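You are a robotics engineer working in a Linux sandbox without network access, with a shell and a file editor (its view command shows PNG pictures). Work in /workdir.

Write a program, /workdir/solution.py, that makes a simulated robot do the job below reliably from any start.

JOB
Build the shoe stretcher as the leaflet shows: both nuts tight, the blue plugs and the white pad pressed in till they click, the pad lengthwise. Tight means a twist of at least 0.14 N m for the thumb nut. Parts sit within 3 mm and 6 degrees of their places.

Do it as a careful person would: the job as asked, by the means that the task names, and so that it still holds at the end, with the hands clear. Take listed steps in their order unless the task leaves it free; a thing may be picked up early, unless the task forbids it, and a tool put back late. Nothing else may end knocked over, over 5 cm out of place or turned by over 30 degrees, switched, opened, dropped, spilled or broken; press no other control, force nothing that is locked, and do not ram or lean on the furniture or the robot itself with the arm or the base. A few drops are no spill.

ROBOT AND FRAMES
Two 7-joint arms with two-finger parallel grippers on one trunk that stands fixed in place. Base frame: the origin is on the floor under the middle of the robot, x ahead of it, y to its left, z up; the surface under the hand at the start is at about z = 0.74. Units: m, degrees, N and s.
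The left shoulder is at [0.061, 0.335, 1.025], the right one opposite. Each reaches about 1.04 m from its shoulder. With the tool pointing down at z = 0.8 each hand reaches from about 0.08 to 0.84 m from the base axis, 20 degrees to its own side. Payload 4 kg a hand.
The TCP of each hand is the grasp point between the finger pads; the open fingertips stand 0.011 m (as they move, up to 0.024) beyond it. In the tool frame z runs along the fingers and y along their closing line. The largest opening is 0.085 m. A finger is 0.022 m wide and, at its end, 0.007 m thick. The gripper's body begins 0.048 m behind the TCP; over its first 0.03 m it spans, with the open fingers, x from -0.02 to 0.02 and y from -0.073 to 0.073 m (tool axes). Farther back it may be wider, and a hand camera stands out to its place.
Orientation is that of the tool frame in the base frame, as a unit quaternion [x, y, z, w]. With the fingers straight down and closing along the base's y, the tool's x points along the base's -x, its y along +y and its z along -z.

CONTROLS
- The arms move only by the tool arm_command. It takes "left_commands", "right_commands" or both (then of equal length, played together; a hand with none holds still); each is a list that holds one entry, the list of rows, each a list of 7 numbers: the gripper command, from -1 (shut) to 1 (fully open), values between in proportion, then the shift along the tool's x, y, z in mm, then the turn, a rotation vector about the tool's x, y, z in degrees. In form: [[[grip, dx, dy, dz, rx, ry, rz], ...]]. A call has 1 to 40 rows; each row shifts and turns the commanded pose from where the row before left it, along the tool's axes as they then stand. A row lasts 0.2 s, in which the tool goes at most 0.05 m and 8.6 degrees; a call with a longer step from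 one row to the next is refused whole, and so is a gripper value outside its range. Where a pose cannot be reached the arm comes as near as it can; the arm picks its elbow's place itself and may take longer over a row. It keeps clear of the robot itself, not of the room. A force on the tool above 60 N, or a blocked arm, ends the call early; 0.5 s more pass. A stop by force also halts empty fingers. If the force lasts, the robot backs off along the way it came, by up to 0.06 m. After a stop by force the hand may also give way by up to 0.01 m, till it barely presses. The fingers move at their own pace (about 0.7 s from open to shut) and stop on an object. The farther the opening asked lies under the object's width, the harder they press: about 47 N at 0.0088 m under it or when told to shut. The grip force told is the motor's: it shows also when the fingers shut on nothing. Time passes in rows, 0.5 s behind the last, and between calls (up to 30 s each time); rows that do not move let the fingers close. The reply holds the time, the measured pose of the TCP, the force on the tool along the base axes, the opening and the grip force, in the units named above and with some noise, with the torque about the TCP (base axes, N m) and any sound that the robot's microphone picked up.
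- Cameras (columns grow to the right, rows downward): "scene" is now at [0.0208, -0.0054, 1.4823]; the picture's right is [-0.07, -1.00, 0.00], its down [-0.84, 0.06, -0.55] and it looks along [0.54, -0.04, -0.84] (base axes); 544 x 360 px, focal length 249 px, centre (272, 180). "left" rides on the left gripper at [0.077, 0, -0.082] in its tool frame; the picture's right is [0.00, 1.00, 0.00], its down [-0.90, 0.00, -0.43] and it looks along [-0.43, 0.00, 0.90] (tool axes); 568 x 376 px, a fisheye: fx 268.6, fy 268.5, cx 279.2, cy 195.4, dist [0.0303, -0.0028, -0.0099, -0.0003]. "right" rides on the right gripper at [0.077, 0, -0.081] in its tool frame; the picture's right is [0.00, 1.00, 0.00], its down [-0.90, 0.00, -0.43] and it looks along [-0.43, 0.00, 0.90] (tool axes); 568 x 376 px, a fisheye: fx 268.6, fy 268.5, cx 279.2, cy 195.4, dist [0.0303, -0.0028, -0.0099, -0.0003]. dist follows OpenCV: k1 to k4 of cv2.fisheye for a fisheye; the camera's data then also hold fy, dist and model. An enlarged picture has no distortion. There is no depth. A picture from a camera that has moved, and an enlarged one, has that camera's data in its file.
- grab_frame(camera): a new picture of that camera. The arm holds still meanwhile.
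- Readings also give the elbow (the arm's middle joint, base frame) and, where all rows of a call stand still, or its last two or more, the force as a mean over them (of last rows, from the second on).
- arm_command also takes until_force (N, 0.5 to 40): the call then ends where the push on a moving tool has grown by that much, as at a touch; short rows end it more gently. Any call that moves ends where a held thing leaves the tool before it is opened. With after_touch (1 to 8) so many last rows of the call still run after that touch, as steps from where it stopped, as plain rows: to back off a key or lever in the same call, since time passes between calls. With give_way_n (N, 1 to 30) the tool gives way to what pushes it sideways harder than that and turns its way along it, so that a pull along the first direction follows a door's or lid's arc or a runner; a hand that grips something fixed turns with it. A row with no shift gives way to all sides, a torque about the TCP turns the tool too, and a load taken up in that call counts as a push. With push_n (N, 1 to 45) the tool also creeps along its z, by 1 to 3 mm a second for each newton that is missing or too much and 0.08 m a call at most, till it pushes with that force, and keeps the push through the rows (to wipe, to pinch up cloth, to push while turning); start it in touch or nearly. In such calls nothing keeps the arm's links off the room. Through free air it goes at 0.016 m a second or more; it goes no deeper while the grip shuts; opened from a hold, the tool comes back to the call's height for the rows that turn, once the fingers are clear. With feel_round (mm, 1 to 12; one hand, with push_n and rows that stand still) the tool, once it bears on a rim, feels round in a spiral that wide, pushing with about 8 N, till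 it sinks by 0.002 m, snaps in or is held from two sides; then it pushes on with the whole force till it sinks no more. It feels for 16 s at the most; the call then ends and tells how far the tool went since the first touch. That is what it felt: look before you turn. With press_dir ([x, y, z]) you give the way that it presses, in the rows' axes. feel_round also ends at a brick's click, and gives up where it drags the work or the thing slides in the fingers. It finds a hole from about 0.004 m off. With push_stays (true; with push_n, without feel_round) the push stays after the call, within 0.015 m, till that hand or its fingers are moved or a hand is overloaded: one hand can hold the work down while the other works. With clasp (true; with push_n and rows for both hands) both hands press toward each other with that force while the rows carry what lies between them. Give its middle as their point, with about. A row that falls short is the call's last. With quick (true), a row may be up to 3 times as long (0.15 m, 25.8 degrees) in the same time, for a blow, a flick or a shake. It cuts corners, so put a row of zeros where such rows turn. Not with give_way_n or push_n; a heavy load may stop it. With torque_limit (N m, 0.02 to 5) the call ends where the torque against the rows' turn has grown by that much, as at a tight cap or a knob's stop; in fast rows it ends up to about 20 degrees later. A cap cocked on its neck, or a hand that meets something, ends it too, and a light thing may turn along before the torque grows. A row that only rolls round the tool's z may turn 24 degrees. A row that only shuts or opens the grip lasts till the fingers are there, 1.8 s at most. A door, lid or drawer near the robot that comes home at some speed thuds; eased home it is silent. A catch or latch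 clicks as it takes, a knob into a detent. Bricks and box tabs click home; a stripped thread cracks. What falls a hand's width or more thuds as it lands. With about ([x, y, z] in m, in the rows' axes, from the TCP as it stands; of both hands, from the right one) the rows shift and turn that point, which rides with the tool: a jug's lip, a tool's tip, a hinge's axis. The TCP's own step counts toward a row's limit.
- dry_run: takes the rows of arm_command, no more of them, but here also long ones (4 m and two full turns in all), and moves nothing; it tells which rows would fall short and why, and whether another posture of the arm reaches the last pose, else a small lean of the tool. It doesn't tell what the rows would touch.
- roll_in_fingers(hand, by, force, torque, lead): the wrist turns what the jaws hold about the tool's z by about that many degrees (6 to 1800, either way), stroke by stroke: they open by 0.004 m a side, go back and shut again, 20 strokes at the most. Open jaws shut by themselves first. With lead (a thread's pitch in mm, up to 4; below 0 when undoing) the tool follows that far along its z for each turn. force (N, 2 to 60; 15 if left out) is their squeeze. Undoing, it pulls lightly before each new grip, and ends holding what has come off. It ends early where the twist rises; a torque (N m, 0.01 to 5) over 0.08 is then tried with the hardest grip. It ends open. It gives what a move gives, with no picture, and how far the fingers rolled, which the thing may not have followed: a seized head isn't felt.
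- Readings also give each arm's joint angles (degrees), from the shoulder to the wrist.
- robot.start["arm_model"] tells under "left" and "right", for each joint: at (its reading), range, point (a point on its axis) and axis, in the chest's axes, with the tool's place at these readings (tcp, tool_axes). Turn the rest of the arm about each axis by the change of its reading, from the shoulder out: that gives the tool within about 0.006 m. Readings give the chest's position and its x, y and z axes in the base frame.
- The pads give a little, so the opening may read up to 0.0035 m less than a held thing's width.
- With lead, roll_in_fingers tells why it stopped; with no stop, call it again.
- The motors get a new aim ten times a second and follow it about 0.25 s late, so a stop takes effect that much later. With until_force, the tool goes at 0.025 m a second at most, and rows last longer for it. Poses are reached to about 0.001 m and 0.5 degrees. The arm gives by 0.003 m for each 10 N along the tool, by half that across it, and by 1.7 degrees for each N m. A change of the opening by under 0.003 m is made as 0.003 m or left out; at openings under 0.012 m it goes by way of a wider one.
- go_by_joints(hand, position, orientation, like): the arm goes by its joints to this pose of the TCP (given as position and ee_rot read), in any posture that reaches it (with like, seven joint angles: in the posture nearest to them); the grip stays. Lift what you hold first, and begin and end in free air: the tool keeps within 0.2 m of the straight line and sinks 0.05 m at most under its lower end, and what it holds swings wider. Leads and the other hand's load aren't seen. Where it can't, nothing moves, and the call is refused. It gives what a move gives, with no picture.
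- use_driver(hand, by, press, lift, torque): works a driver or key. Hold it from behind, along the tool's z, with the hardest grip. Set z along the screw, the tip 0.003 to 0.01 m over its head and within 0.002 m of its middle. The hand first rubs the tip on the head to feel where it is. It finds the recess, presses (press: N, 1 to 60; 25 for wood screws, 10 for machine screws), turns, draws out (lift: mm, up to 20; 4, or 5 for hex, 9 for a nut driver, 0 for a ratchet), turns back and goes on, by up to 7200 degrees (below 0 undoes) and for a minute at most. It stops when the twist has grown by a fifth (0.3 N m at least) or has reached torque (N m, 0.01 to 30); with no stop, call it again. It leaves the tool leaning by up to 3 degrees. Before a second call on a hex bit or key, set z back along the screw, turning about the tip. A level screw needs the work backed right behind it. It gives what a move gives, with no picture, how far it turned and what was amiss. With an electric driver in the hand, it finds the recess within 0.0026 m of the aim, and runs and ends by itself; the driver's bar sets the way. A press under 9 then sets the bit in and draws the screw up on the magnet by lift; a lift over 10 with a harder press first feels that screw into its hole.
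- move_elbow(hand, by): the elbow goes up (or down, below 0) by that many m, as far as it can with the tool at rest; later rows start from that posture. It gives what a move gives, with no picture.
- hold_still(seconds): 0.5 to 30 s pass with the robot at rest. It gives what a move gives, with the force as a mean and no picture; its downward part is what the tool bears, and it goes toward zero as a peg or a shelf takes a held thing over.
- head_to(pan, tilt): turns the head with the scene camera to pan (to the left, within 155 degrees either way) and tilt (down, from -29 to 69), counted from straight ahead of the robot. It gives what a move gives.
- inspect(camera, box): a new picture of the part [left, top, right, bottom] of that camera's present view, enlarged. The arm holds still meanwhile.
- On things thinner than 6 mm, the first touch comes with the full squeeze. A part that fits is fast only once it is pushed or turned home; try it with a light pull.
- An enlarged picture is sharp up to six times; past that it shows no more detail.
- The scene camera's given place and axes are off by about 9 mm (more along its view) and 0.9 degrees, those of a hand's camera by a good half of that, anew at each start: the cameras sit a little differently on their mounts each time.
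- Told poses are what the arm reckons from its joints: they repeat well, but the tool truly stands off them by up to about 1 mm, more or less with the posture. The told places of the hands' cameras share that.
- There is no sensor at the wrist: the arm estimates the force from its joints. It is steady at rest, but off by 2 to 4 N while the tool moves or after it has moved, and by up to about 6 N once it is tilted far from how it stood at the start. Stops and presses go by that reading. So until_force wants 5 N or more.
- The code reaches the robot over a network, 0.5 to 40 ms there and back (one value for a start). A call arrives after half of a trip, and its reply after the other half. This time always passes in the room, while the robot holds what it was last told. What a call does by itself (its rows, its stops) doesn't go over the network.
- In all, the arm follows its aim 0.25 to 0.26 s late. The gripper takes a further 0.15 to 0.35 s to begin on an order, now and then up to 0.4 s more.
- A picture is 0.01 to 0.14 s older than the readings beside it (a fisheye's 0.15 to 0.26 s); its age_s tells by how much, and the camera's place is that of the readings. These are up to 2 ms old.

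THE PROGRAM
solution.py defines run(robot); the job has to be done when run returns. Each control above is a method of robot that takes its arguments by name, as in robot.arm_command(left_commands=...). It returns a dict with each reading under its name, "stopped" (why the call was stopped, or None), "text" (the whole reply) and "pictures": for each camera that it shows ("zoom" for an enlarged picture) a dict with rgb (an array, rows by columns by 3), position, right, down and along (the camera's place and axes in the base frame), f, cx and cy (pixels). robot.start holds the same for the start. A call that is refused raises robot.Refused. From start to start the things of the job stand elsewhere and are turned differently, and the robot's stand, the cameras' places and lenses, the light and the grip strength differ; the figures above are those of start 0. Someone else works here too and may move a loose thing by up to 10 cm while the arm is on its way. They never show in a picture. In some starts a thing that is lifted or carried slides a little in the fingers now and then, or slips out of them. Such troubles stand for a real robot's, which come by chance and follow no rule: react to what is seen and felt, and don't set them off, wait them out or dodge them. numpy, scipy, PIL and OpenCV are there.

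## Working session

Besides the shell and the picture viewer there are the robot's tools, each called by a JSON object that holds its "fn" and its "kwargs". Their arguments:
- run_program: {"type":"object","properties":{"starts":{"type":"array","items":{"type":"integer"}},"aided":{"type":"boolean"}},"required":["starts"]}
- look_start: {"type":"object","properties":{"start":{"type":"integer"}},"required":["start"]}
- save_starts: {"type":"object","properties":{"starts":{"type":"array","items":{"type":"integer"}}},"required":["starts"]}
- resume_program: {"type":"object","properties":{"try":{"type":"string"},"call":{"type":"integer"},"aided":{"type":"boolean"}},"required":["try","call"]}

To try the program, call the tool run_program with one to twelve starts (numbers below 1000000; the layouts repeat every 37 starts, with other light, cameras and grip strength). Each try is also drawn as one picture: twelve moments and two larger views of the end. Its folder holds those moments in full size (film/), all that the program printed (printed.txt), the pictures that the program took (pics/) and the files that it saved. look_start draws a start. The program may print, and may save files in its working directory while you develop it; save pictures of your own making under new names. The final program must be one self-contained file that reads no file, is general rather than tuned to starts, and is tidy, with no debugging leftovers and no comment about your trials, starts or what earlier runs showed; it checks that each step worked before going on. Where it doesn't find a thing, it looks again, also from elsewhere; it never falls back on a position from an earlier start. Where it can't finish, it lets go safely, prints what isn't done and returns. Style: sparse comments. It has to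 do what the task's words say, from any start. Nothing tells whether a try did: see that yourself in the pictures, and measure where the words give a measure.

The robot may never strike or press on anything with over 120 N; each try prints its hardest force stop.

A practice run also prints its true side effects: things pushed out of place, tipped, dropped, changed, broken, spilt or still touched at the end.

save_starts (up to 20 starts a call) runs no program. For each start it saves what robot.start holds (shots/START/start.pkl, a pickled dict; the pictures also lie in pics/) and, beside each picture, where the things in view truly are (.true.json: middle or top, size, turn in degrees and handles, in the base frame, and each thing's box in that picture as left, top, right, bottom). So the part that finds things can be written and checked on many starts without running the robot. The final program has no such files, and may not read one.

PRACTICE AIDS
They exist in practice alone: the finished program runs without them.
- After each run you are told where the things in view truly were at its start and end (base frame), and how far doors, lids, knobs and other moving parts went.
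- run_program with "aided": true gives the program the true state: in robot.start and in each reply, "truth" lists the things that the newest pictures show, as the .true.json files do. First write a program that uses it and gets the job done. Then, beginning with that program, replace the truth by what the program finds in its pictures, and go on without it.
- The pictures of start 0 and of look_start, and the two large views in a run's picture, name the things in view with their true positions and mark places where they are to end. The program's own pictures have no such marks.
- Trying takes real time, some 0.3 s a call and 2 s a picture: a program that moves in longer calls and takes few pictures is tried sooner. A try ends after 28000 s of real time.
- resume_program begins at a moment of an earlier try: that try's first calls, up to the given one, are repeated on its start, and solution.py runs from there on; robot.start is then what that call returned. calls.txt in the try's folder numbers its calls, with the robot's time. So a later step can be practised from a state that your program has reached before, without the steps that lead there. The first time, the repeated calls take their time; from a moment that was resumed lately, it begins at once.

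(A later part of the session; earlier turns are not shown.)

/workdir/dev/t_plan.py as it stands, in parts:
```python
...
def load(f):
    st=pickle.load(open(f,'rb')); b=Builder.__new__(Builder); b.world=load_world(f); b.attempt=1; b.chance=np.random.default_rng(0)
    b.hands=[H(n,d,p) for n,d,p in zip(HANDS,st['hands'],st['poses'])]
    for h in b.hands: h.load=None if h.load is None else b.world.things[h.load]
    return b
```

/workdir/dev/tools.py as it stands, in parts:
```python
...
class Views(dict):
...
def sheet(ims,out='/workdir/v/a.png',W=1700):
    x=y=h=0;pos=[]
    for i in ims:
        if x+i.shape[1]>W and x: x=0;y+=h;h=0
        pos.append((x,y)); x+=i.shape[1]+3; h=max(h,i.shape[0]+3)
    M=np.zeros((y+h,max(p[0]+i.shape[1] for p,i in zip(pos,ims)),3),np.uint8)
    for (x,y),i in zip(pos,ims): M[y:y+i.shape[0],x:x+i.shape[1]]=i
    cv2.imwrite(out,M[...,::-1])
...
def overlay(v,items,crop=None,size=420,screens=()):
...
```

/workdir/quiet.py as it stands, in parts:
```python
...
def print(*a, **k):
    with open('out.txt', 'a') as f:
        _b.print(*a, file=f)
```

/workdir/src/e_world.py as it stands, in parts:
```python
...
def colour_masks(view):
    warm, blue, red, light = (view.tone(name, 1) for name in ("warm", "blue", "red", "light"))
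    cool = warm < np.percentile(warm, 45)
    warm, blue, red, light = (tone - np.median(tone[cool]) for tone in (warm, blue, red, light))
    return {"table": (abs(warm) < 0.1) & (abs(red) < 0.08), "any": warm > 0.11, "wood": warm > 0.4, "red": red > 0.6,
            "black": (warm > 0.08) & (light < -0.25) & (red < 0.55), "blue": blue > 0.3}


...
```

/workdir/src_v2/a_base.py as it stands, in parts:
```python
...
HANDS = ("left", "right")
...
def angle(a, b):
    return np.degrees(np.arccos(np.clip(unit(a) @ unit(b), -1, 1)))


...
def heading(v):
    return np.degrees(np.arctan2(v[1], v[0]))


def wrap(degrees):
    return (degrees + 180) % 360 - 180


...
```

```bash
cd /workdir && sed -n 340,660p src/h_job.py; cat dev/rec.py build.sh dev/t_world.py
```

```text
        taker.move(goal, 4, 2, until_force=9)
        if gap(taker.pose, goal)[0] > 3:
            raise Trouble(f"the fingers met something before the {shape.name}")
        taker.grasp(thing, goal, hold, width)
        dbg('both',taker.width,giver.width,taker.reading('force'),delta(goal,taker.pose))
        giver.release(16)
        giver.move(giver.pose @ shift(0, 0, -70), 15)
        return taker

    def place_bar(self):
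        if not self.world.all(BAR):
            raise Trouble("the bar was not found")
        bar = self.bar
        sites = building_sites(self.world, bar)
        if not sites:
            raise Trouble("there is no room to build")
        dbg('site',sites[0][:2,3],heading(sites[0][:3,0]))
        if gap(sites[0], bar.pose) > (0.1, 0.1):
            grasp = self.plan_grasp([bar], [], lambda *_, rest: sites)
            self.pick(grasp)
            self.put_down(grasp.hand, sites)
            grasp.hand.set_opening(OPEN, 3)
            self.look_at(grasp.hand, bar)
        bar.seat = np.eye(4)

    # ---- fitting

    def hover(self, hands, step, hold, height, back=0):
        """Bring the best placed of these hands over a seat; returns it and the seat, turned as suits that hand."""
        options = [(cost + gap(hand.pose, self.bar.pose @ seat)[0] / 50, hand, seat)
                   for hand in hands for cost, seat in self.seat_poses(hand, step, hold)]
        if not options:
            raise Trouble(f"the place for the {step.shape.name} is out of reach")
        _, hand, seat = min(options, key=lambda option: option[0])
        self.travel(hand, shift(0, 0, height) @ self.bar.pose @ seat @ inv(hold) @ shift(-back))
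        return hand, seat

    def aim(self, hand, step):
        """Bring the load over its pins and measure both; returns the tool's pose for the seated part."""
        for _ in range(3):
            if angle(hand.hold[:3, 2], -Z) > 20:
                raise Trouble(f"the {step.shape.name} has tilted in the fingers")
            _, seat = self.hover([hand], step, hand.hold, step.entry + 28, 4 if step.shape.small else 22)
            expected = self.bar.pose @ seat
            self.measure_hold(hand)
            self.measure_work(hand, step)
            if np.less(gap(expected, self.bar.pose @ seat), (10, 6)).all():
                break
        return self.bar.pose @ seat @ inv(hand.hold)

    def sinks_to(self, hand, level, slack):
        """Lower the load gently; tells whether it went along. A toe half that catches tilts in the fingers unfelt."""
        hand.rise(level - hand.level, 1.5, 1, until_force=7)
        dbg('  sinks',round(hand.level-level,1),hand.reading('force'))
        return hand.level < level + slack and (hand.load.shape not in TOES or self.measure_hold(hand) < 4.5)

    def offer(self, hand, step, seated):
        """Try the load on its pins or in its socket; tells whether it went on."""
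        hand.close_in(shift(0, 0, step.entry + 2) @ seated)
        hand.snapped = False
        hand.spiral((1.4, 0), 3, seated[2, 3] + step.entry - 2.5)
        level = hand.level
        if step.shape in PUSH_FITS:
            return hand.press(16) or hand.level < level - 1
        return self.sinks_to(hand, seated[2, 3] + step.entry - 8, 5.3)

    def enter(self, hand, step):
        """Offer the load with one aim after another till it goes on; returns the tool's pose for the seated part."""
        for count in range(len(OFFERS)):
            if count % 3 == 0 or step.shape in TOES:
                seated = self.aim(hand, step)
            offset = next(self.offers)
            T = seated @ shift(*hand.bias + offset)
            dbg('aimed',offset,hand.bias)
            if self.offer(hand, step, T):
                hand.bias, self.offers = np.clip(hand.bias + np.divide(offset, 2), -1.3, 1.3), itertools.cycle(OFFERS)
                return T
            hand.rise(T[2, 3] + step.entry + 10 - hand.level, 5, 1)
        raise Trouble(f"the {step.shape.name} does not go on")

    def slide_down(self, hand, step, seated):
        """Lower the load along its pins; tells whether it got far enough to be let go."""
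        shoulder_level = seated[2, 3] + step.entry - THREAD
        if step.shape not in (SPINDLE, HEEL):
            # The studs have a shoulder below their thread, which only a well centred part passes.
            hand.spiral((2.4, 0), 4, shoulder_level + 1.5)
            hand.spiral((1, 0), 3, shoulder_level - 2.5)
        if step.shape in TOES:
            down = self.sinks_to(hand, shoulder_level - 8, 4) and hand.lower(seated[2, 3] + 8)
        else:
            down = hand.lower(seated[2, 3])
        state(self,hand,seated,'seated')
        return down or hand.level < seated[2, 3] + (12 if step.shape in TOES else 3.5)

    def slide_on(self, hand, step):
        for _ in range(3):
            seated = self.enter(hand, step)
            if self.slide_down(hand, step, seated):
                return
            hand.rise(seated[2, 3] + step.entry + 10 - hand.level, 4, 1)
        raise Trouble(f"the {step.shape.name} sticks on its pins")

    def snap_in(self, hand):
        """Push the load into its socket; the fingers keep it straight."""
        hand.load.fast = hand.press(25, 32, 39, 45)
        hand.ease_off()
        hand.release(5)

    def run_down(self, hand):
        """Turn the nut between the fingers till it is snug."""
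        nut, hand.load = hand.load, None
        low = (self.bar.pose @ nut.seat @ inv(fitting_hold(NUT)))[:3, 3] + 3 * Z
        for by in (540, 1000, 1000, 1000, 1000):
            stopped = hand.roll(by, SNUG)
            dbg('roll',round(hand.level-low[2]+3,1),stopped,sounds(hand)[:2])
            if stopped:
                nut.fast = "twist" in stopped
                break
            hand.move(pointing_down(low, heading(hand.pose[:3, 0])), 3, 1, until_force=9)

    def tighten(self, hand, step):
        """Tighten a snug nut while the other hand keeps the stretcher from turning."""
        hold = fitting_hold(NUT)
        helpers = [self.other(turner) for turner in (hand, self.other(hand)) if any(self.seat_poses(turner, step, hold))]
        helper = steadying_pose(self.world, helpers, step.seat)[0]
        if helper is hand:
            hand = self.visit([self.other(helper)], step)
            self.measure_work(hand, step)
        _, T, helper.opening = steadying_pose(self.world, [helper], step.seat)
        self.travel(helper, shift(0, 0, 45) @ T, alone=False)
        before = self.bar.pose
        self.measure_work(hand, step)
        if gap(before @ step.seat, self.bar.pose @ step.seat)[0] > 5:
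            raise Trouble("the bar is not where it was", self.bar)
        helper.move(T, 5, 1, until_force=8)
        state(self,helper,T,'steady')
        if gap(helper.pose, T)[0] > 8:
            raise Trouble("the fingers did not get astride the stretcher", self.bar)
        self.reach(hand, step, 1)
        for _ in range(5):
            twisted = "twist" in (hand.roll(240, TIGHT) or "")
            dbg('tight',twisted,sounds(hand)[:2])
            still = abs(hand.reply.get("fingers rolled", 0)) < 20
            if still:
                break
        if not (twisted and still):
            raise Trouble("the thumb nut does not get tight", self.bar)
        hand.rise(50)
        helper.rise(45)

    def visit(self, hands, step):
        for hand in hands:
            hand.opening = FITTING_GRIP[step.shape].width + 9
        return self.hover(hands, step, fitting_hold(step.shape), 50)[0]

    def reach(self, hand, step, height):
        """Come down on a fitted part, to this height above where it is gripped."""
        T = pointing_down((self.bar.pose @ step.seat @ inv(fitting_hold(step.shape)))[:3, 3] + height * Z, heading(hand.pose[:3, 0]))
        hand.move(shift(0, 0, 20) @ T, 15, 1)
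        hand.move(T, 4, 1, until_force=9)

    def regrip(self, hand, thing):
        """Shut the fingers on a fitted part, which no longer counts as fitted if they miss it."""
        seat, thing.seat = thing.seat, None
        hand.grasp(thing, hand.pose, fitting_hold(thing.shape), FITTING_GRIP[thing.shape].width)
        thing.seat = seat

    def mount(self, step):
        hand = self.fetch(step)
        thing = hand.load
        try:
            (self.enter if step.shape in (NUT, *PUSH_FITS) else self.slide_on)(hand, step)
        except Trouble as trouble:
            # A part that slips out right over its pins may have fallen into place.
            miss = (thing.pose - self.bar.pose @ step.seat)[:3, 3]
            if trouble.lost is thing and np.linalg.norm(miss[:2]) < 6 and miss[2] < step.entry + 35:
                thing.seat = step.seat
            raise
        thing.seat = step.seat
        if step.shape is NUT:
            self.run_down(hand)
        elif step.shape in PUSH_FITS:
            self.snap_in(hand)
        else:
            hand.release(5)
        hand.rise(50, settle=2)
        return hand

    def press_home(self, hand, thing, height, forces=(12, 16)):
        """Push a part down with the fingertips and feel whether it is home."""
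        point, opening = PRESSING[thing.shape]
        T = pointing_down(apply(thing.pose, point) + fingertip(opening) * Z, heading(hand.pose[:3, 0]))
        hand.snapped = False
        hand.set_opening(opening, 2)
        hand.move(shift(0, 0, hand.level - T[2, 3]) @ T)
        hand.move(shift(0, 0, height - 1) @ T, 4, 1, until_force=9)
        thing.fast = hand.press(*forces)
        hand.ease_off()
        height = hand.level - T[2, 3]
        dbg('pressed',thing.shape.name,round(height,1),thing.fast,hand.reading('force'))
        hand.rise(50)
        if abs(height + 0.5) > 2.5 and not thing.fast:
            thing.pose, thing.seat = shift(0, 0, max(height, 0)) @ thing.pose, None
            raise Trouble(f"the {thing.shape.name} does not go home", thing if height < 0 else None)

    def snap_home(self, hand, step):
        """Grip a plug or pad that has not clicked anew and push again; the fingertips are the last resort."""
        thing = self.world.on_seat(step.seat)
        for _ in range(3):
            hand.opening, hand.snapped = FITTING_GRIP[step.shape].width + 9, False
            self.reach(hand, step, PROUD)
            self.regrip(hand, thing)
            self.snap_in(hand)
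            hand.rise(50, settle=2)
            self.measure_height(hand, step)
            if thing.fast:
                return
        self.press_home(hand, thing, PROUD, (32, 45))

    def screw_home(self, hand, step, height):
        """Make sure that a nut is snug on the plate; take it off again if it does not get there."""
        nut = self.world.on_seat(step.seat)
        if height > 3 or not nut.fast:
            self.reach(hand, step, height + 1)
            self.regrip(hand, nut)
            self.run_down(hand)
            hand.rise(50, settle=2)
            height = self.measure_height(hand, step)
        if height > 3 or not nut.fast:
            self.reach(hand, step, height)
            nut.fast = False
            if any(hand.roll(-1080, TIGHT) for _ in range(3)) and hand.width < FITTING_GRIP[NUT].width + 2:
                nut.seat = None
                hand.grasp(nut, hand.pose, fitting_hold(NUT), FITTING_GRIP[NUT].width)
            raise Trouble("the thumb nut does not run down")

    def fit(self, step):
        hand = self.visit(self.hands, step) if self.world.on_seat(step.seat) else self.mount(step)
        thing, height = self.world.on_seat(step.seat), self.measure_height(hand, step)
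        if step.shape is NUT:
            self.screw_home(hand, step, height)
            self.tighten(hand, step)
        elif step.shape in PUSH_FITS:
            if not thing.fast:
                self.snap_home(hand, step)
        elif height > 2 or step.shape in TOES or self.attempt > 1:
            self.press_home(hand, thing, height)

    # ---- the whole

    def insist(self, action, *arguments):
        """Do a step; after trouble, empty the hands, look again and try anew."""
        for attempt in range(1, TRIES + 1):
            try:
                self.attempt = attempt
                if attempt > 1:
                    self.empty_hands()
                    self.search()
                return action(*arguments)
            except (Trouble, self.robot.Refused) as trouble:
                dbg('!! TROUBLE',attempt,trouble,_CALLS[0])
                checkpoint(self,f't{_CALLS[0]}')
                if getattr(trouble, "lost", None):
                    self.world.forget(trouble.lost)
                if attempt == TRIES:
                    raise

    def empty_hands(self):
        self.withdraw()
        for hand in self.hands:
            if hand.load:
                self.put_aside(hand, self.hands)

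    def find_parts(self):
        if not self.world.table:
            views = self.survey()
            self.world.find_table(views)
            self.world.find_leaflet(views)
            for tumbled in (False, True):
                self.world.discover(views, tumbled)
            dbg('survey; missing',[s.name for s in self.world.missing()],[h.mount is h.told_mount for h in self.hands])
            self.search()

    def stand_clear(self):
        for _ in range(3):
            with contextlib.suppress(Trouble, self.robot.Refused):
                self.empty_hands()
                for hand in self.hands:
                    self.park(hand)
                return
        for hand in self.hands:
            if hand.load:
                with contextlib.suppress(Trouble, self.robot.Refused):
                    hand.rise(TABLE - hand.level, 5, until_force=8)
                    hand.release(14)
                    hand.rise(100)


def run(robot):
    builder = Builder(Counted(robot))
    done = 0
    try:
        builder.insist(builder.find_parts)
        checkpoint(builder,'survey')
        builder.insist(builder.place_bar)
        for step in STEPS:
            checkpoint(builder,done)
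            builder.insist(builder.fit, step)
            done += 1
        print("The shoe stretcher is built.")
    except (Trouble, robot.Refused) as trouble:
        print(f"Gave up: {trouble}. Not fitted: {', '.join(step.shape.name for step in STEPS[done:])}.")
    builder.stand_clear()

import pickle as _pk, builtins as _b
np.set_printoptions(precision=2, suppress=True, linewidth=200)
def dbg(*a):
    with open('out.txt', 'a') as f:
        _b.print(*a, file=f)
_N = [0]
_shoot = Hand.shoot
def _rec_shoot(self, target, radius):
    v = _shoot(self, target, radius)
    _N[0] += 1; v.n = _N[0]
    with open('views.pkl', 'ab') as f:
        _pk.dump(dict(n=v.n, hand=self.name, f=v.f, cx=v.centre[0] + .5, cy=v.centre[1] + .5, camera=v.camera, tool=v.tool, width=v.width, target=np.array(target), radius=radius, mount=self.mount, q=self.reading('joint angles')), f)
    return v
Hand.shoot = _rec_shoot
def delta(A,B,p=None):
    p=A[:3,3] if p is None else p
    D=B@inv(A); return np.concatenate([apply(D,p)-p,rotvec(D)]).round(1).tolist()
def sounds(h):
    return [l for l in h.reply['text'].split('\n') if not l.startswith(('left_','right_','chest','head','clock','left joints','right joints','stopped in'))]
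import time as _time
_T0=_time.time(); _CALLS=[0]
class Counted:
    def __init__(s,r): s.r=r
    def __getattr__(s,n):
        a=getattr(s.r,n)
        if n in ('start','Refused'): return a
        def f(**k):
            _CALLS[0]+=1; return a(**k)
        return f
SHAPES={s.name:s for s in (*KIT,*FIXTURES)}
def checkpoint(b,tag):
    th=b.world.things
    st=dict(calls=_CALLS[0],things=[(t.shape.name,t.pose,t.seat) for t in th],fast=[t.fast for t in th],poses=[(h.pose,h.width,h.reading('joint angles')) for h in b.hands],table=b.world.table.points[b.world.table.vertices],
            hands=[dict(opening=h.opening,hold=h.hold,mount=h.mount,told_mount=h.told_mount,lens=h.lens,load=th.index(h.load) if h.load else None) for h in b.hands])
    _pk.dump(st,open(f'ck_{tag}.pkl','wb')); str(tag)[0]=='t' or dbg('== checkpoint',tag,'call',_CALLS[0],f'{_time.time()-_T0:.0f}s')
def restore(robot,blob):
    import base64
    st=_pk.loads(base64.b64decode(blob)); _CALLS[0]=st['calls']
    init=Hand.__init__
    def lite(h,robot,name): h.robot,h.name,h.reply,h.home=robot,name,robot.start,pointing_down([520, 440 * SIDE[name], TABLE + 210], 0)
    Hand.__init__=lite; b=Builder(robot); Hand.__init__=init
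    for n,p,s in st['things']:
        t=Thing(SHAPES[n],p); t.seat=s if s is None else next((q.seat for q in STEPS if np.allclose(q.seat,s)),s); b.world.things.append(t)
    for t,f in zip(b.world.things,st.get('fast',[])): t.fast=f
    b.world.table=ConvexHull(st['table'])
    for h,d in zip(b.hands,st['hands']):
        h.__dict__.update(d); h.load=None if d['load'] is None else b.world.things[d['load']]
    return b
def side_view(b,L,p,yaws):
    ob=Obstacles(b.world,[],[hand_cloud(b.other(L).pose,60)])
    opts=[(strain(L.name,T)+abs(s-65)/6+d/200,T) for y in yaws for s in (45,55,65,72) for d in (220,280,340) for T in [camera_over(L,p,d,y,s)]]
    best=cheapest(opts,lambda o:0 if ob.clearance(L,o[1],OPEN)>20 else np.inf)
    if best:
        try: b.travel(L,best[1],alone=False); return True
        except Trouble as e: dbg(e)
def state(b,hand,T,*a):
    B=b.bar.pose[:3,:3]
    dbg(*a,(B.T@(hand.pose-T)[:3,3]).round(1),(B.T@rotvec(hand.pose@inv(T))).round(1),(B.T@hand.reading('force')).round(1),'STOP' if hand.reply['stopped'] else '')
def heard(h,control):
    if h.reply['stopped'] and not any(k in h.reply['stopped'] for k in ('touch','twist','asked')): dbg('   >> STOP',h.name,_CALLS[0],h.reply['stopped'])
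    for s in sounds(h):
        if 'heard' in s or 'left the' in s or 'leant' in s: dbg('   >>',h.name,control,s,h.pose[:3,3].round(),h.reply.get('clock'))
Hand.snapped=Hand.stuck=False; Hand.load_width=4; Hand.bias=np.zeros(2)
#!/bin/bash
# build.sh [dev files...]  -> solution.py
cd /workdir; cat src/*.py "$@" > solution.py; python3 -m py_compile solution.py && wc -l solution.py
python3 dev/lint.py
exec(open('/workdir/dev/tools.py').read())
import time,re
sys.path.insert(0,'/workdir'); from tr import things
_ex=World.explain
log=[]
def ex(self,shape,*a):
    r=_ex(self,shape,*a); log.append((shape.name.split()[-2 if 'toe' in shape.name else -1][:5],round(float(r[1]),2))); return r
World.explain=ex
for d in sys.argv[1:]:
    s=int(re.search(r'start(\d+)',d)[1]); V=Views(d); views=[V[n] for n in V.meta if V.meta[n]['radius']==292][:8]
    t=time.time(); W=World(); W.find_table(views); W.find_leaflet(views); t1=time.time(); log.clear(); W.discover(views,False); W.discover(views,True)
    out=[]
    for o in things(s%37):
        m=[x for x in W.things if x.shape.name.split()[-1]==o['name'].split()[-1] and x.shape.name.split()[0] in o['name']]
        if m:
            x=min(m,key=lambda x:np.linalg.norm(x.centre-np.array(o['centre'])*1000)); e=x.centre-np.array(o['centre'])*1000
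            if np.linalg.norm(e)>4: out.append((o['name'],e.round().tolist()))
    lf=W.all(LEAFLET)
    print(s,f'{t1-t:.0f}+{time.time()-t1:.0f}s',W.table.min_bound.round(),W.table.max_bound.round(),lf and lf[0].centre.round(),'MISSING',[m.name for m in W.missing()],out,'low',[l for l in log if 0.45<l[1]<0.75 and l[0]!="cradl"],len(log),flush=True)
```

```bash
cd /workdir && ./build.sh dev/rec.py && for d in runs/045_start*; do echo $d; cat $d/out.txt; done; (python3 dev/t_world.py runs/045_start{12,47,55,78} > /tmp/a.txt 2>&1 &  python3 dev/t_world.py runs/045_start{91,54,53,82} runs/042_start17 > /tmp/b.txt 2>&1; wait); cat /tmp/a.txt /tmp/b.txt; cat dev/tools.py dev/show.py
```

```text
2043 solution.py
runs/045_start12
mounts [False, False]
runs/045_start47
mounts [False, False]
runs/045_start53
mounts [False, False]
runs/045_start54
mounts [False, False]
runs/045_start55
mounts [False, False]
runs/045_start78
mounts [False, False]
runs/045_start82
mounts [False, False]
runs/045_start91
mounts [False, False]
12 2+25s [ 219. -746.] [1063.  645.] [960.  25. 873.] MISSING [] [] low [('toe', 0.74), ('toe', 0.58), ('plate', 0.69), ('plug', 0.72), ('toe', 0.62), ('toe', 0.55), ('toe', 0.52), ('toe', 0.47), ('toe', 0.74), ('toe', 0.51), ('toe', 0.59), ('toe', 0.49), ('toe', 0.5), ('toe', 0.49), ('toe', 0.52), ('toe', 0.58), ('toe', 0.51)] 62
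47 2+12s [ 322. -697.] [1064.  696.] [1025.   -6.  872.] MISSING [] [] low [('toe', 0.7), ('toe', 0.61), ('plate', 0.67), ('nut', 0.71)] 30
55 2+39s [ 224. -697.] [1062.  694.] [1002.  -63.  873.] MISSING ['stretcher bar', 'spacer ring'] [('spacer ring', [226.0, 231.0, 0.0])] low [('toe', 0.67), ('nut', 0.47), ('nut', 0.59), ('nut', 0.47), ('nut', 0.59), ('nut', 0.56), ('ring', 0.46)] 117
78 2+22s [ 220. -699.] [1063.  697.] [ 958. -114.  872.] MISSING [] [] low [('toe', 0.72), ('toe', 0.6), ('toe', 0.65), ('nut', 0.63), ('nut', 0.57), ('nut', 0.63), ('nut', 0.49), ('nut', 0.55), ('nut', 0.57), ('nut', 0.46)] 79
91 2+46s [ 222. -646.] [1062.  745.] [878.   3. 872.] MISSING [] [] low [('bar', 0.66), ('toe', 0.56), ('nut', 0.71), ('nut', 0.68), ('plug', 0.74), ('plug', 0.7), ('bar', 0.66), ('bar', 0.55), ('nut', 0.71), ('nut', 0.54), ('nut', 0.64), ('nut', 0.68), ('nut', 0.47), ('nut', 0.65), ('plug', 0.74), ('plug', 0.7), ('plug', 0.71), ('plug', 0.65)] 97
54 2+40s [ 222. -647.] [1063.  746.] [878.   3. 872.] MISSING [] [] low [('bar', 0.63), ('bar', 0.68), ('toe', 0.7), ('nut', 0.68), ('nut', 0.63), ('bar', 0.63), ('bar', 0.68), ('nut', 0.68), ('nut', 0.61), ('nut', 0.48), ('nut', 0.63), ('nut', 0.49), ('nut', 0.57)] 89
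53 2+13s [ 321. -696.] [1061.  699.] [1065.  -58.  872.] MISSING [] [] low [('toe', 0.6), ('nut', 0.66)] 41
82 2+37s [ 220. -744.] [1062.  647.] [896.  63. 872.] MISSING [] [('stretcher bar', [5.0, 3.0, 7.0])] low [('bar', 0.74), ('bar', 0.65), ('toe', 0.5), ('bar', 0.74), ('bar', 0.65)] 56
17 1+29s [ 219. -655.] [1135.  752.] [876.   4. 872.] MISSING ['instep pad'] [] low [('toe', 0.62), ('toe', 0.54), ('toe', 0.67), ('toe', 0.54), ('toe', 0.47), ('toe', 0.67), ('toe', 0.63), ('toe', 0.49), ('toe', 0.47)] 109
import glob,pickle,os,sys
for _f in sorted(glob.glob('/workdir/src/*.py')): exec(compile(open(_f).read(),_f,'exec'))
np.set_printoptions(precision=2,suppress=True,linewidth=200)
class Views(dict):
    def __init__(s,d):
        s.files=sorted(glob.glob(d+'/pics/*zoom.png'),key=lambda f:int(os.path.basename(f).split('_')[0])); s.meta={}
        with open(d+'/views.pkl','rb') as f:
            while True:
                try: m=pickle.load(f)
                except EOFError: break
                s.meta[m['n']]=m
        s.files=s.files[-len(s.meta):]
    def __missing__(s,n):
        m=s.meta[n]; v=View(dict(m,rgb=cv2.imread(s.files[n-1])[...,::-1].copy()),m['camera'],m['tool'],m['width']); v.m=m; v.n=n
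        return v
def rect(v,T,ax,lim,at,k=6,g=10):
    (a0,a1),(b0,b1)=lim
    A,B=np.meshgrid(np.arange(a0,a1,1/k),np.arange(b1,b0,-1/k))
    P=np.zeros(A.shape+(3,)); i,j='xyz'.index(ax[0]),'xyz'.index(ax[1]); P[...,i]=A;P[...,j]=B;P[...,3-i-j]=at
    u=v.project(apply(T,P)).astype(np.float32); im=cv2.remap(v.rgb,u,None,cv2.INTER_CUBIC); o=im.copy()
    for a in range(int(np.ceil(a0/g))*g,int(a1),g): cv2.line(o,(int(round((a-a0)*k)),0),(int(round((a-a0)*k)),9999),(0,255,0),1)
    for b in range(int(np.ceil(b0/g))*g,int(b1),g): cv2.line(o,(0,int(round((b1-b)*k))),(9999,int(round((b1-b)*k))),(0,255,0),1)
    im=cv2.addWeighted(im,0.7,o,0.3,0)
    for a in range(int(np.ceil(a0/g))*g,int(a1),g): cv2.putText(im,str(a),(int((a-a0)*k)+1,10),0,0.35,(255,255,0))
    for b in range(int(np.ceil(b0/g))*g,int(b1),g): cv2.putText(im,str(b),(0,int((b1-b)*k)-1),0,0.35,(255,255,0))
    cv2.putText(im,f'{v.n} {ax} {at}',(25,im.shape[0]-5),0,0.45,(255,255,255))
    return im
def sheet(ims,out='/workdir/v/a.png',W=1700):
    x=y=h=0;pos=[]
    for i in ims:
        if x+i.shape[1]>W and x: x=0;y+=h;h=0
        pos.append((x,y)); x+=i.shape[1]+3; h=max(h,i.shape[0]+3)
    M=np.zeros((y+h,max(p[0]+i.shape[1] for p,i in zip(pos,ims)),3),np.uint8)
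    for (x,y),i in zip(pos,ims): M[y:y+i.shape[0],x:x+i.shape[1]]=i
    cv2.imwrite(out,M[...,::-1])
def at(x,y,yaw,z=TABLE): return shift(x,y,z)@turn(Z,yaw)
def overlay(v,items,crop=None,size=420,screens=()):
    im=v.rgb
    if crop is None: x0=y0=0; k=size/568
    else:
        u=v.project(apply(items[0][1],items[0][0].corners)); c=(u.min(0)+u.max(0))/2; h=min(np.ptp(u,axis=0).max()/2*crop,284); c=np.clip(c,h,568-h); x0,y0=c-h; k=size/2/h
    im=cv2.warpAffine(im,np.array([[k,0,-x0*k],[0,k,-y0*k]]),(size,size),flags=cv2.INTER_CUBIC)
    for sh,T in items:
        for tone,e in outline_of(sh,screens)(v,T):
            for u in v.project(apply(T,e[:,0])): cv2.circle(im,tuple(((u-[x0,y0])*k*16).round().astype(int)),10,(0,255,0) if tone!='dark' else (255,0,255),-1,cv2.LINE_AA,4)
    cv2.putText(im,str(getattr(v,'n','')),(3,14),0,0.5,(255,255,0))
    return im
def delta(A,B,p=None):
    p=A[:3,3] if p is None else p
    D=B@inv(A); return np.concatenate([apply(D,p)-p,rotvec(D)]).round(2)
def dbg(*a): pass
def load_world(f):
    st=pickle.load(open(f,'rb')); w=World(); SH={s.name:s for s in (*KIT,*FIXTURES)}
    for nm,p,s in st['things']:
        t=Thing(SH[nm],p); t.seat=s if s is None else next((q.seat for q in STEPS if np.allclose(q.seat,s)),s); w.things.append(t)
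    w.table=ConvexHull(st['table']); return w
exec(open('/workdir/dev/tools.py').read())
size=int(os.environ.get('S',400)); ims=[]
for a in sys.argv[1:]:
    if a.isdigit(): ims.append(overlay(V[int(a)],[],size=size))
    else: V=Views(a)
sheet(ims,W=1650)
```

```bash
cd /workdir; S=400 python3 dev/show.py runs/045_start55 4 5 6 7 11 12 13 14 runs/042_start17 11 12 13 14
```

```text
(no output)
```

View /workdir/v/a.png

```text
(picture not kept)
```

```bash
cd /workdir && cat > dev/t_mask.py <<'E'
exec(open('/workdir/dev/tools.py').read())
size=int(os.environ.get('S',400)); ims=[]
for a in sys.argv[1:]:
    if a.isdigit():
        v=V[int(a)]; m=colour_masks(v)
        im=np.zeros_like(v.rgb); im[m['table']]=(0,0,110); im[m['any']]=(200,200,200); im[m['wood']]=(200,140,40); im[m['blue']]=(0,200,255); im[m['black']&~m['wood']]=(90,90,90)
        ims+=[overlay(v,[],size=size),cv2.resize(im,(size,size),interpolation=cv2.INTER_AREA)]
    else: V=Views(a)
sheet(ims,W=1650)
E
python3 dev/t_mask.py runs/045_start55 6 13 runs/042_start17 13 6 runs/045_start54 6 runs/045_start82 6 runs/045_start12 13 runs/045_start78 6
```

```text
(no output)
```

View /workdir/v/a.png

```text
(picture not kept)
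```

```bash
cd /workdir; cat > /tmp/q.py <<'E'
exec(open('/workdir/dev/tools.py').read())
for d in sorted(glob.glob('runs/045_start*')+glob.glob('runs/042_start*')):
    V=Views(d)
    for n,m in list(V.meta.items())[:14]:
        if m['radius']==292:
            off=angle(m['camera'][:3,2],m['target']-m['camera'][:3,3])
            if off>4 or abs(wrap(heading(m['tool'][:3,0])))>5 or m['q'][[1,5]].min()<0: print(d,n,m['hand'],round(off),m['tool'][:3,3].round(),round(heading(m['tool'][:3,0])),m['q'])
V=Views('runs/045_start54')
for n in range(1,15): print(n,V.meta[n]['q'],V.meta[n]['tool'][:3,3].round())
E
python3 /tmp/q.py; head -30 runs/045_start54/calls.txt | cut -c1-200; cat runs/045_start54/printed.txt | tail
```

```text
runs/042_start17 4 left 32 [ 486.  319. 1079.] 126 [139.9 -60.4  61.8  83.7  60.1 117.4 175.7]
runs/042_start17 5 left 18 [ 486.  318. 1078.] 126 [139.7 -60.3  61.7  84.3  60.3 117.  175.5]
runs/042_start17 6 left 14 [ 485.  315. 1077.] 125 [140.3 -61.   60.9  84.6  60.7 117.6 175.3]
runs/042_start17 7 left 31 [ 485.  315. 1076.] 125 [140.3 -61.   60.9  84.7  60.7 117.5 175.2]
1 [-27.3  31.2 -27.5  66.4  13.   59.9   2.4] [ 697.  439. 1083.]
2 [-27.3  31.2 -27.5  66.4  13.   59.9   2.4] [ 697.  439. 1083.]
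3 [-27.3  31.2 -27.5  66.4  13.   59.9   2.4] [ 697.  439. 1083.]
4 [-27.3  31.2 -27.5  66.4  13.   59.9   2.4] [ 697.  439. 1083.]
5 [  8.5  33.7 -21.8  62.4  24.7  64.  -31.3] [ 697.  148. 1075.]
6 [  5.4  18.5 -27.6  82.5  14.6  72.5 -35. ] [ 505.  148. 1073.]
7 [-28.8  13.7 -17.   87.2   2.2  69.7  11.6] [ 503.  437. 1073.]
8 [-9.1 28.4  5.6 67.6 -9.6 59.4 16.9] [ 695. -438. 1082.]
9 [-9.1 28.4  5.6 67.6 -9.6 59.4 16.9] [ 695. -438. 1082.]
10 [-9.1 28.4  5.6 67.6 -9.5 59.4 16.9] [ 695. -438. 1082.]
11 [-9.1 28.4  5.6 67.6 -9.5 59.4 16.9] [ 695. -438. 1082.]
12 [ 23.6  31.9   8.7  60.7   3.2  63.3 -17.6] [ 700. -153. 1088.]
13 [ 28.1  16.1   6.   81.3   2.3  72.5 -22.6] [ 510. -154. 1084.]
14 [-1.7 13.5 18.8 85.2 -8.1 71.8 22.1] [ 511. -443. 1085.]
1 5.3 s arm_command
2 10.8 s arm_command
3 13.1 s arm_command
4 14.0 s arm_command
5 14.1 s inspect
6 14.1 s inspect
7 15.8 s arm_command
8 15.8 s inspect
9 17.3 s arm_command
10 17.6 s inspect
11 20.1 s arm_command
12 20.1 s inspect
13 22.4 s arm_command
14 22.4 s inspect
15 24.9 s arm_command
16 24.9 s inspect
17 27.3 s arm_command
18 28.2 s arm_command
19 28.2 s inspect
20 28.2 s inspect
21 30.1 s arm_command
22 30.1 s inspect
23 31.6 s arm_command
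24 31.9 s inspect
25 34.4 s arm_command
26 34.4 s inspect
27 36.6 s arm_command
28 36.6 s inspect
29 39.1 s arm_command
30 39.1 s inspect
```

```bash
cd /workdir; ls shots | tr '\n' ' '; cat > /tmp/q.py <<'E'
exec(open('/workdir/dev/tools.py').read())
for s in sorted(int(x) for x in os.listdir('shots') if x.isdigit()):
    if s%37>19: continue
    st=pickle.load(open(f'shots/{s}/start.pkl','rb'))
    print(s,*[f"{(np.array(st[h+'_position'])*1000).round()} {np.round(st[h+'_joint angles'])}" for h in HANDS])
E
python3 /tmp/q.py | head -48
```

```text
0 1 10 11 12 13 14 15 16 17 18 19 2 3 37 38 39 4 40 41 42 43 44 45 46 47 48 49 5 50 51 52 53 54 55 56 6 7 74 75 76 77 78 79 8 80 81 82 83 84 85 86 87 88 89 9 90 91 92 93 0 [ 446.  113. 1076.] [ 14.  20. -22.  78.   7.  83. 144.] [ 553. -364.  990.] [  26.   34.   52.   82.  -27.   77. -153.]
1 [ 513.  177. 1011.] [ -8.  31. -43.  80.  21.  77. 143.] [ 496. -222. 1049.] [-23.  32. -63.  80.  28.  85. 141.]
2 [497. 219. 982.] [-13.  28. -42.  89.  20.  70. 148.] [ 511. -185.  988.] [-10.  32. -45.  84.  23.  73. 142.]
3 [ 429.  166. 1070.] [-13.  20. -51.  86.  15.  82. 141.] [ 559. -308.  990.] [-30.  42. -63.  78.  37.  82. 148.]
4 [ 521.  154. 1015.] [ -1.  32. -38.  76.  19.  78. 144.] [ 497. -219. 1012.] [-20.  31. -55.  85.  26.  77. 143.]
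5 [511. 183. 997.] [-10.  32. -46.  83.  23.  75. 142.] [ 517. -168. 1017.] [ -5.  31. -42.  78.  20.  78. 144.]
6 [ 514.  176. 1012.] [ -3.  29. -34.  80.  16.  76. 148.] [ 481. -252. 1011.] [-25.  27. -54.  90.  22.  74. 148.]
7 [ 444.  122. 1087.] [  8.  20. -30.  78.  10.  85. 142.] [ 560. -399. 1001.] [  28.   40.   68.   78.  -37.   85. -142.]
8 [ 510.  188. 1017.] [ -5.  28. -36.  81.  16.  76. 148.] [ 520. -350. 1017.] [-41.  39. -71.  83.  37.  84. 150.]
9 [ 448.  105. 1045.] [  8.  23. -32.  82.  12.  79. 139.] [ 463. -286. 1040.] [-42.  37. -84.  90.  37.  86. 137.]
10 [572. 383. 996.] [  16.   33.   38.   76.  -20.   78. -158.] [ 453.  -80. 1059.] [ 22.  23. -17.  77.   6.  82. 142.]
11 [ 505.  201. 1021.] [-13.  29. -47.  82.  22.  78. 145.] [ 475. -266. 1051.] [-36.  35. -79.  86.  34.  87. 138.]
12 [ 433.  156. 1058.] [ -5.  19. -41.  87.  12.  79. 143.] [ 498. -219. 1050.] [-19.  29. -54.  80.  23.  83. 145.]
13 [ 514.  177. 1034.] [ -7.  30. -43.  77.  20.  81. 145.] [ 509. -191. 1001.] [-13.  33. -51.  83.  26.  76. 141.]
14 [527. 133. 987.] [  3.  34. -34.  77.  19.  75. 142.] [ 459. -291. 1048.] [-43.  36. -85.  89.  36.  87. 138.]
15 [ 513.  179. 1016.] [  2.  27. -26.  80.  12.  76. 152.] [ 460. -289. 1027.] [-43.  39. -86.  92.  39.  86. 135.]
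16 [ 486.  243. 1026.] [ -9.  21. -29.  87.  10.  74. 159.] [ 440. -133. 1054.] [ -0.  21. -40.  84.  14.  80. 140.]
17 [ 472.  269. 1026.] [138. -48.  83.  93.  47.  93. 125.] [ 452.  -81. 1057.] [ 18.  23. -22.  77.   8.  82. 140.]
18 [ 498.  217. 1021.] [-17.  29. -51.  84.  22.  78. 146.] [ 437. -144. 1080.] [ -2.  19. -40.  82.  13.  83. 142.]
19 [ 463.  285. 1052.] [-38.  26. -67.  88.  24.  82. 149.] [ 495. -224.  989.] [-23.  34. -61.  89.  31.  75. 138.]
37 [ 506.  197. 1041.] [ -6.  26. -36.  79.  16.  80. 150.] [ 499. -215.  990.] [-18.  31. -52.  88.  25.  73. 143.]
38 [ 524.  144. 1020.] [ -2.  34. -43.  74.  22.  81. 140.] [ 413. -202. 1082.] [-31.  22. -72.  88.  21.  85. 138.]
39 [ 482.  250. 1008.] [-14.  22. -36.  90.  14.  72. 156.] [ 478. -259. 1035.] [-35.  37. -78.  87.  36.  85. 136.]
40 [ 522.  153. 1009.] [ -2.  32. -40.  77.  21.  78. 142.] [ 483. -249. 1000.] [-31.  35. -69.  91.  33.  78. 138.]
41 [483. 250. 988.] [-15.  24. -37.  93.  15.  68. 155.] [ 435. -149. 1050.] [ -3.  20. -40.  87.  13.  78. 142.]
42 [ 435.  150. 1088.] [ -0.  18. -36.  81.  10.  84. 144.] [ 482. -252. 1054.] [-33.  34. -75.  84.  33.  87. 139.]
43 [ 443.  123. 1074.] [  5.  20. -34.  80.  12.  83. 141.] [ 496. -222. 1024.] [-21.  31. -58.  84.  26.  79. 142.]
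44 [ 449.   98. 1045.] [ 14.  22. -25.  81.  10.  79. 141.] [ 492. -232.  985.] [-24.  33. -59.  90.  29.  73. 141.]
45 [530. 121. 994.] [  5.  34. -34.  75.  19.  76. 142.] [ 476. -264. 1080.] [-35.  31. -74.  81.  30.  90. 143.]
46 [ 444.  119. 1055.] [  7.  21. -31.  82.  11.  80. 141.] [ 517. -291. 1016.] [-30.  34. -60.  83.  29.  80. 150.]
47 [ 489.  238. 1022.] [-11.  22. -33.  87.  12.  74. 156.] [ 431. -161. 1063.] [ -7.  19. -44.  86.  13.  80. 143.]
48 [ 421.  186. 1068.] [ -2.  13. -29.  89.   6.  79. 152.] [ 512. -182. 1046.] [-10.  30. -48.  76.  22.  83. 144.]
49 [ 519.  274. 1004.] [-31.  40. -70.  84.  37.  82. 141.] [ 515. -176. 1025.] [ -9.  32. -47.  78.  23.  80. 142.]
50 [ 506.  197. 1008.] [-15.  32. -52.  83.  25.  77. 141.] [ 512. -184.  982.] [-11.  33. -47.  84.  25.  73. 141.]
51 [ 449.  101. 1038.] [ 10.  23. -31.  82.  12.  78. 139.] [ 484. -248. 1060.] [-29.  29. -65.  82.  26.  85. 144.]
52 [ 523.  148. 1003.] [  4.  30. -28.  77.  14.  76. 147.] [ 553. -296.  990.] [-28.  40. -60.  79.  34.  80. 148.]
53 [ 479.  257. 1000.] [-12.  21. -30.  92.  11.  70. 159.] [ 446. -112. 1066.] [ 12.  20. -25.  80.   9.  82. 143.]
54 [ 456.  296. 1040.] [-43.  30. -75.  91.  29.  82. 145.] [ 447. -108. 1032.] [  8.  23. -33.  84.  13.  77. 139.]
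55 [ 511.  183. 1006.] [-12.  33. -51.  82.  26.  78. 140.] [ 519. -162.  998.] [ -3.  32. -38.  80.  20.  75. 144.]
56 [505. 204. 984.] [-16.  33. -51.  87.  26.  73. 141.] [ 520. -155. 1036.] [ -2.  31. -40.  74.  20.  82. 144.]
74 [ 518.  164. 1006.] [  3.  29. -28.  79.  13.  75. 149.] [ 480. -255. 1000.] [-26.  27. -53.  92.  23.  73. 148.]
75 [ 496.  222. 1003.] [-10.  25. -36.  87.  15.  72. 152.] [ 488. -241.  999.] [-25.  30. -58.  90.  26.  74. 144.]
76 [ 409.  651. 1040.] [ -30.   24.   20.   79.   -8.   79. -130.] [ 485. -246. 1077.] [-29.  30. -69.  79.  28.  89. 143.]
77 [ 509.  190. 1011.] [ -7.  29. -39.  82.  18.  76. 147.] [ 526. -250.  978.] [-22.  36. -54.  85.  30.  75. 145.]
78 [502. 209. 984.] [-24.  41. -71.  87.  39.  80. 130.] [ 503. -207. 1056.] [-17.  30. -54.  78.  24.  84. 144.]
79 [ 490.  236. 1058.] [-28.  33. -70.  81.  31.  87. 140.] [ 500. -212. 1001.] [-19.  33. -56.  86.  27.  76. 141.]
80 [ 434.  153. 1081.] [-14.  24. -60.  82.  20.  86. 135.] [ 502. -210. 1000.] [-19.  34. -57.  86.  28.  76. 140.]
81 [ 430.  162. 1087.] [ -2.  16. -36.  83.  10.  84. 146.] [ 458. -293. 1047.] [-44.  36. -86.  90.  36.  87. 138.]
```

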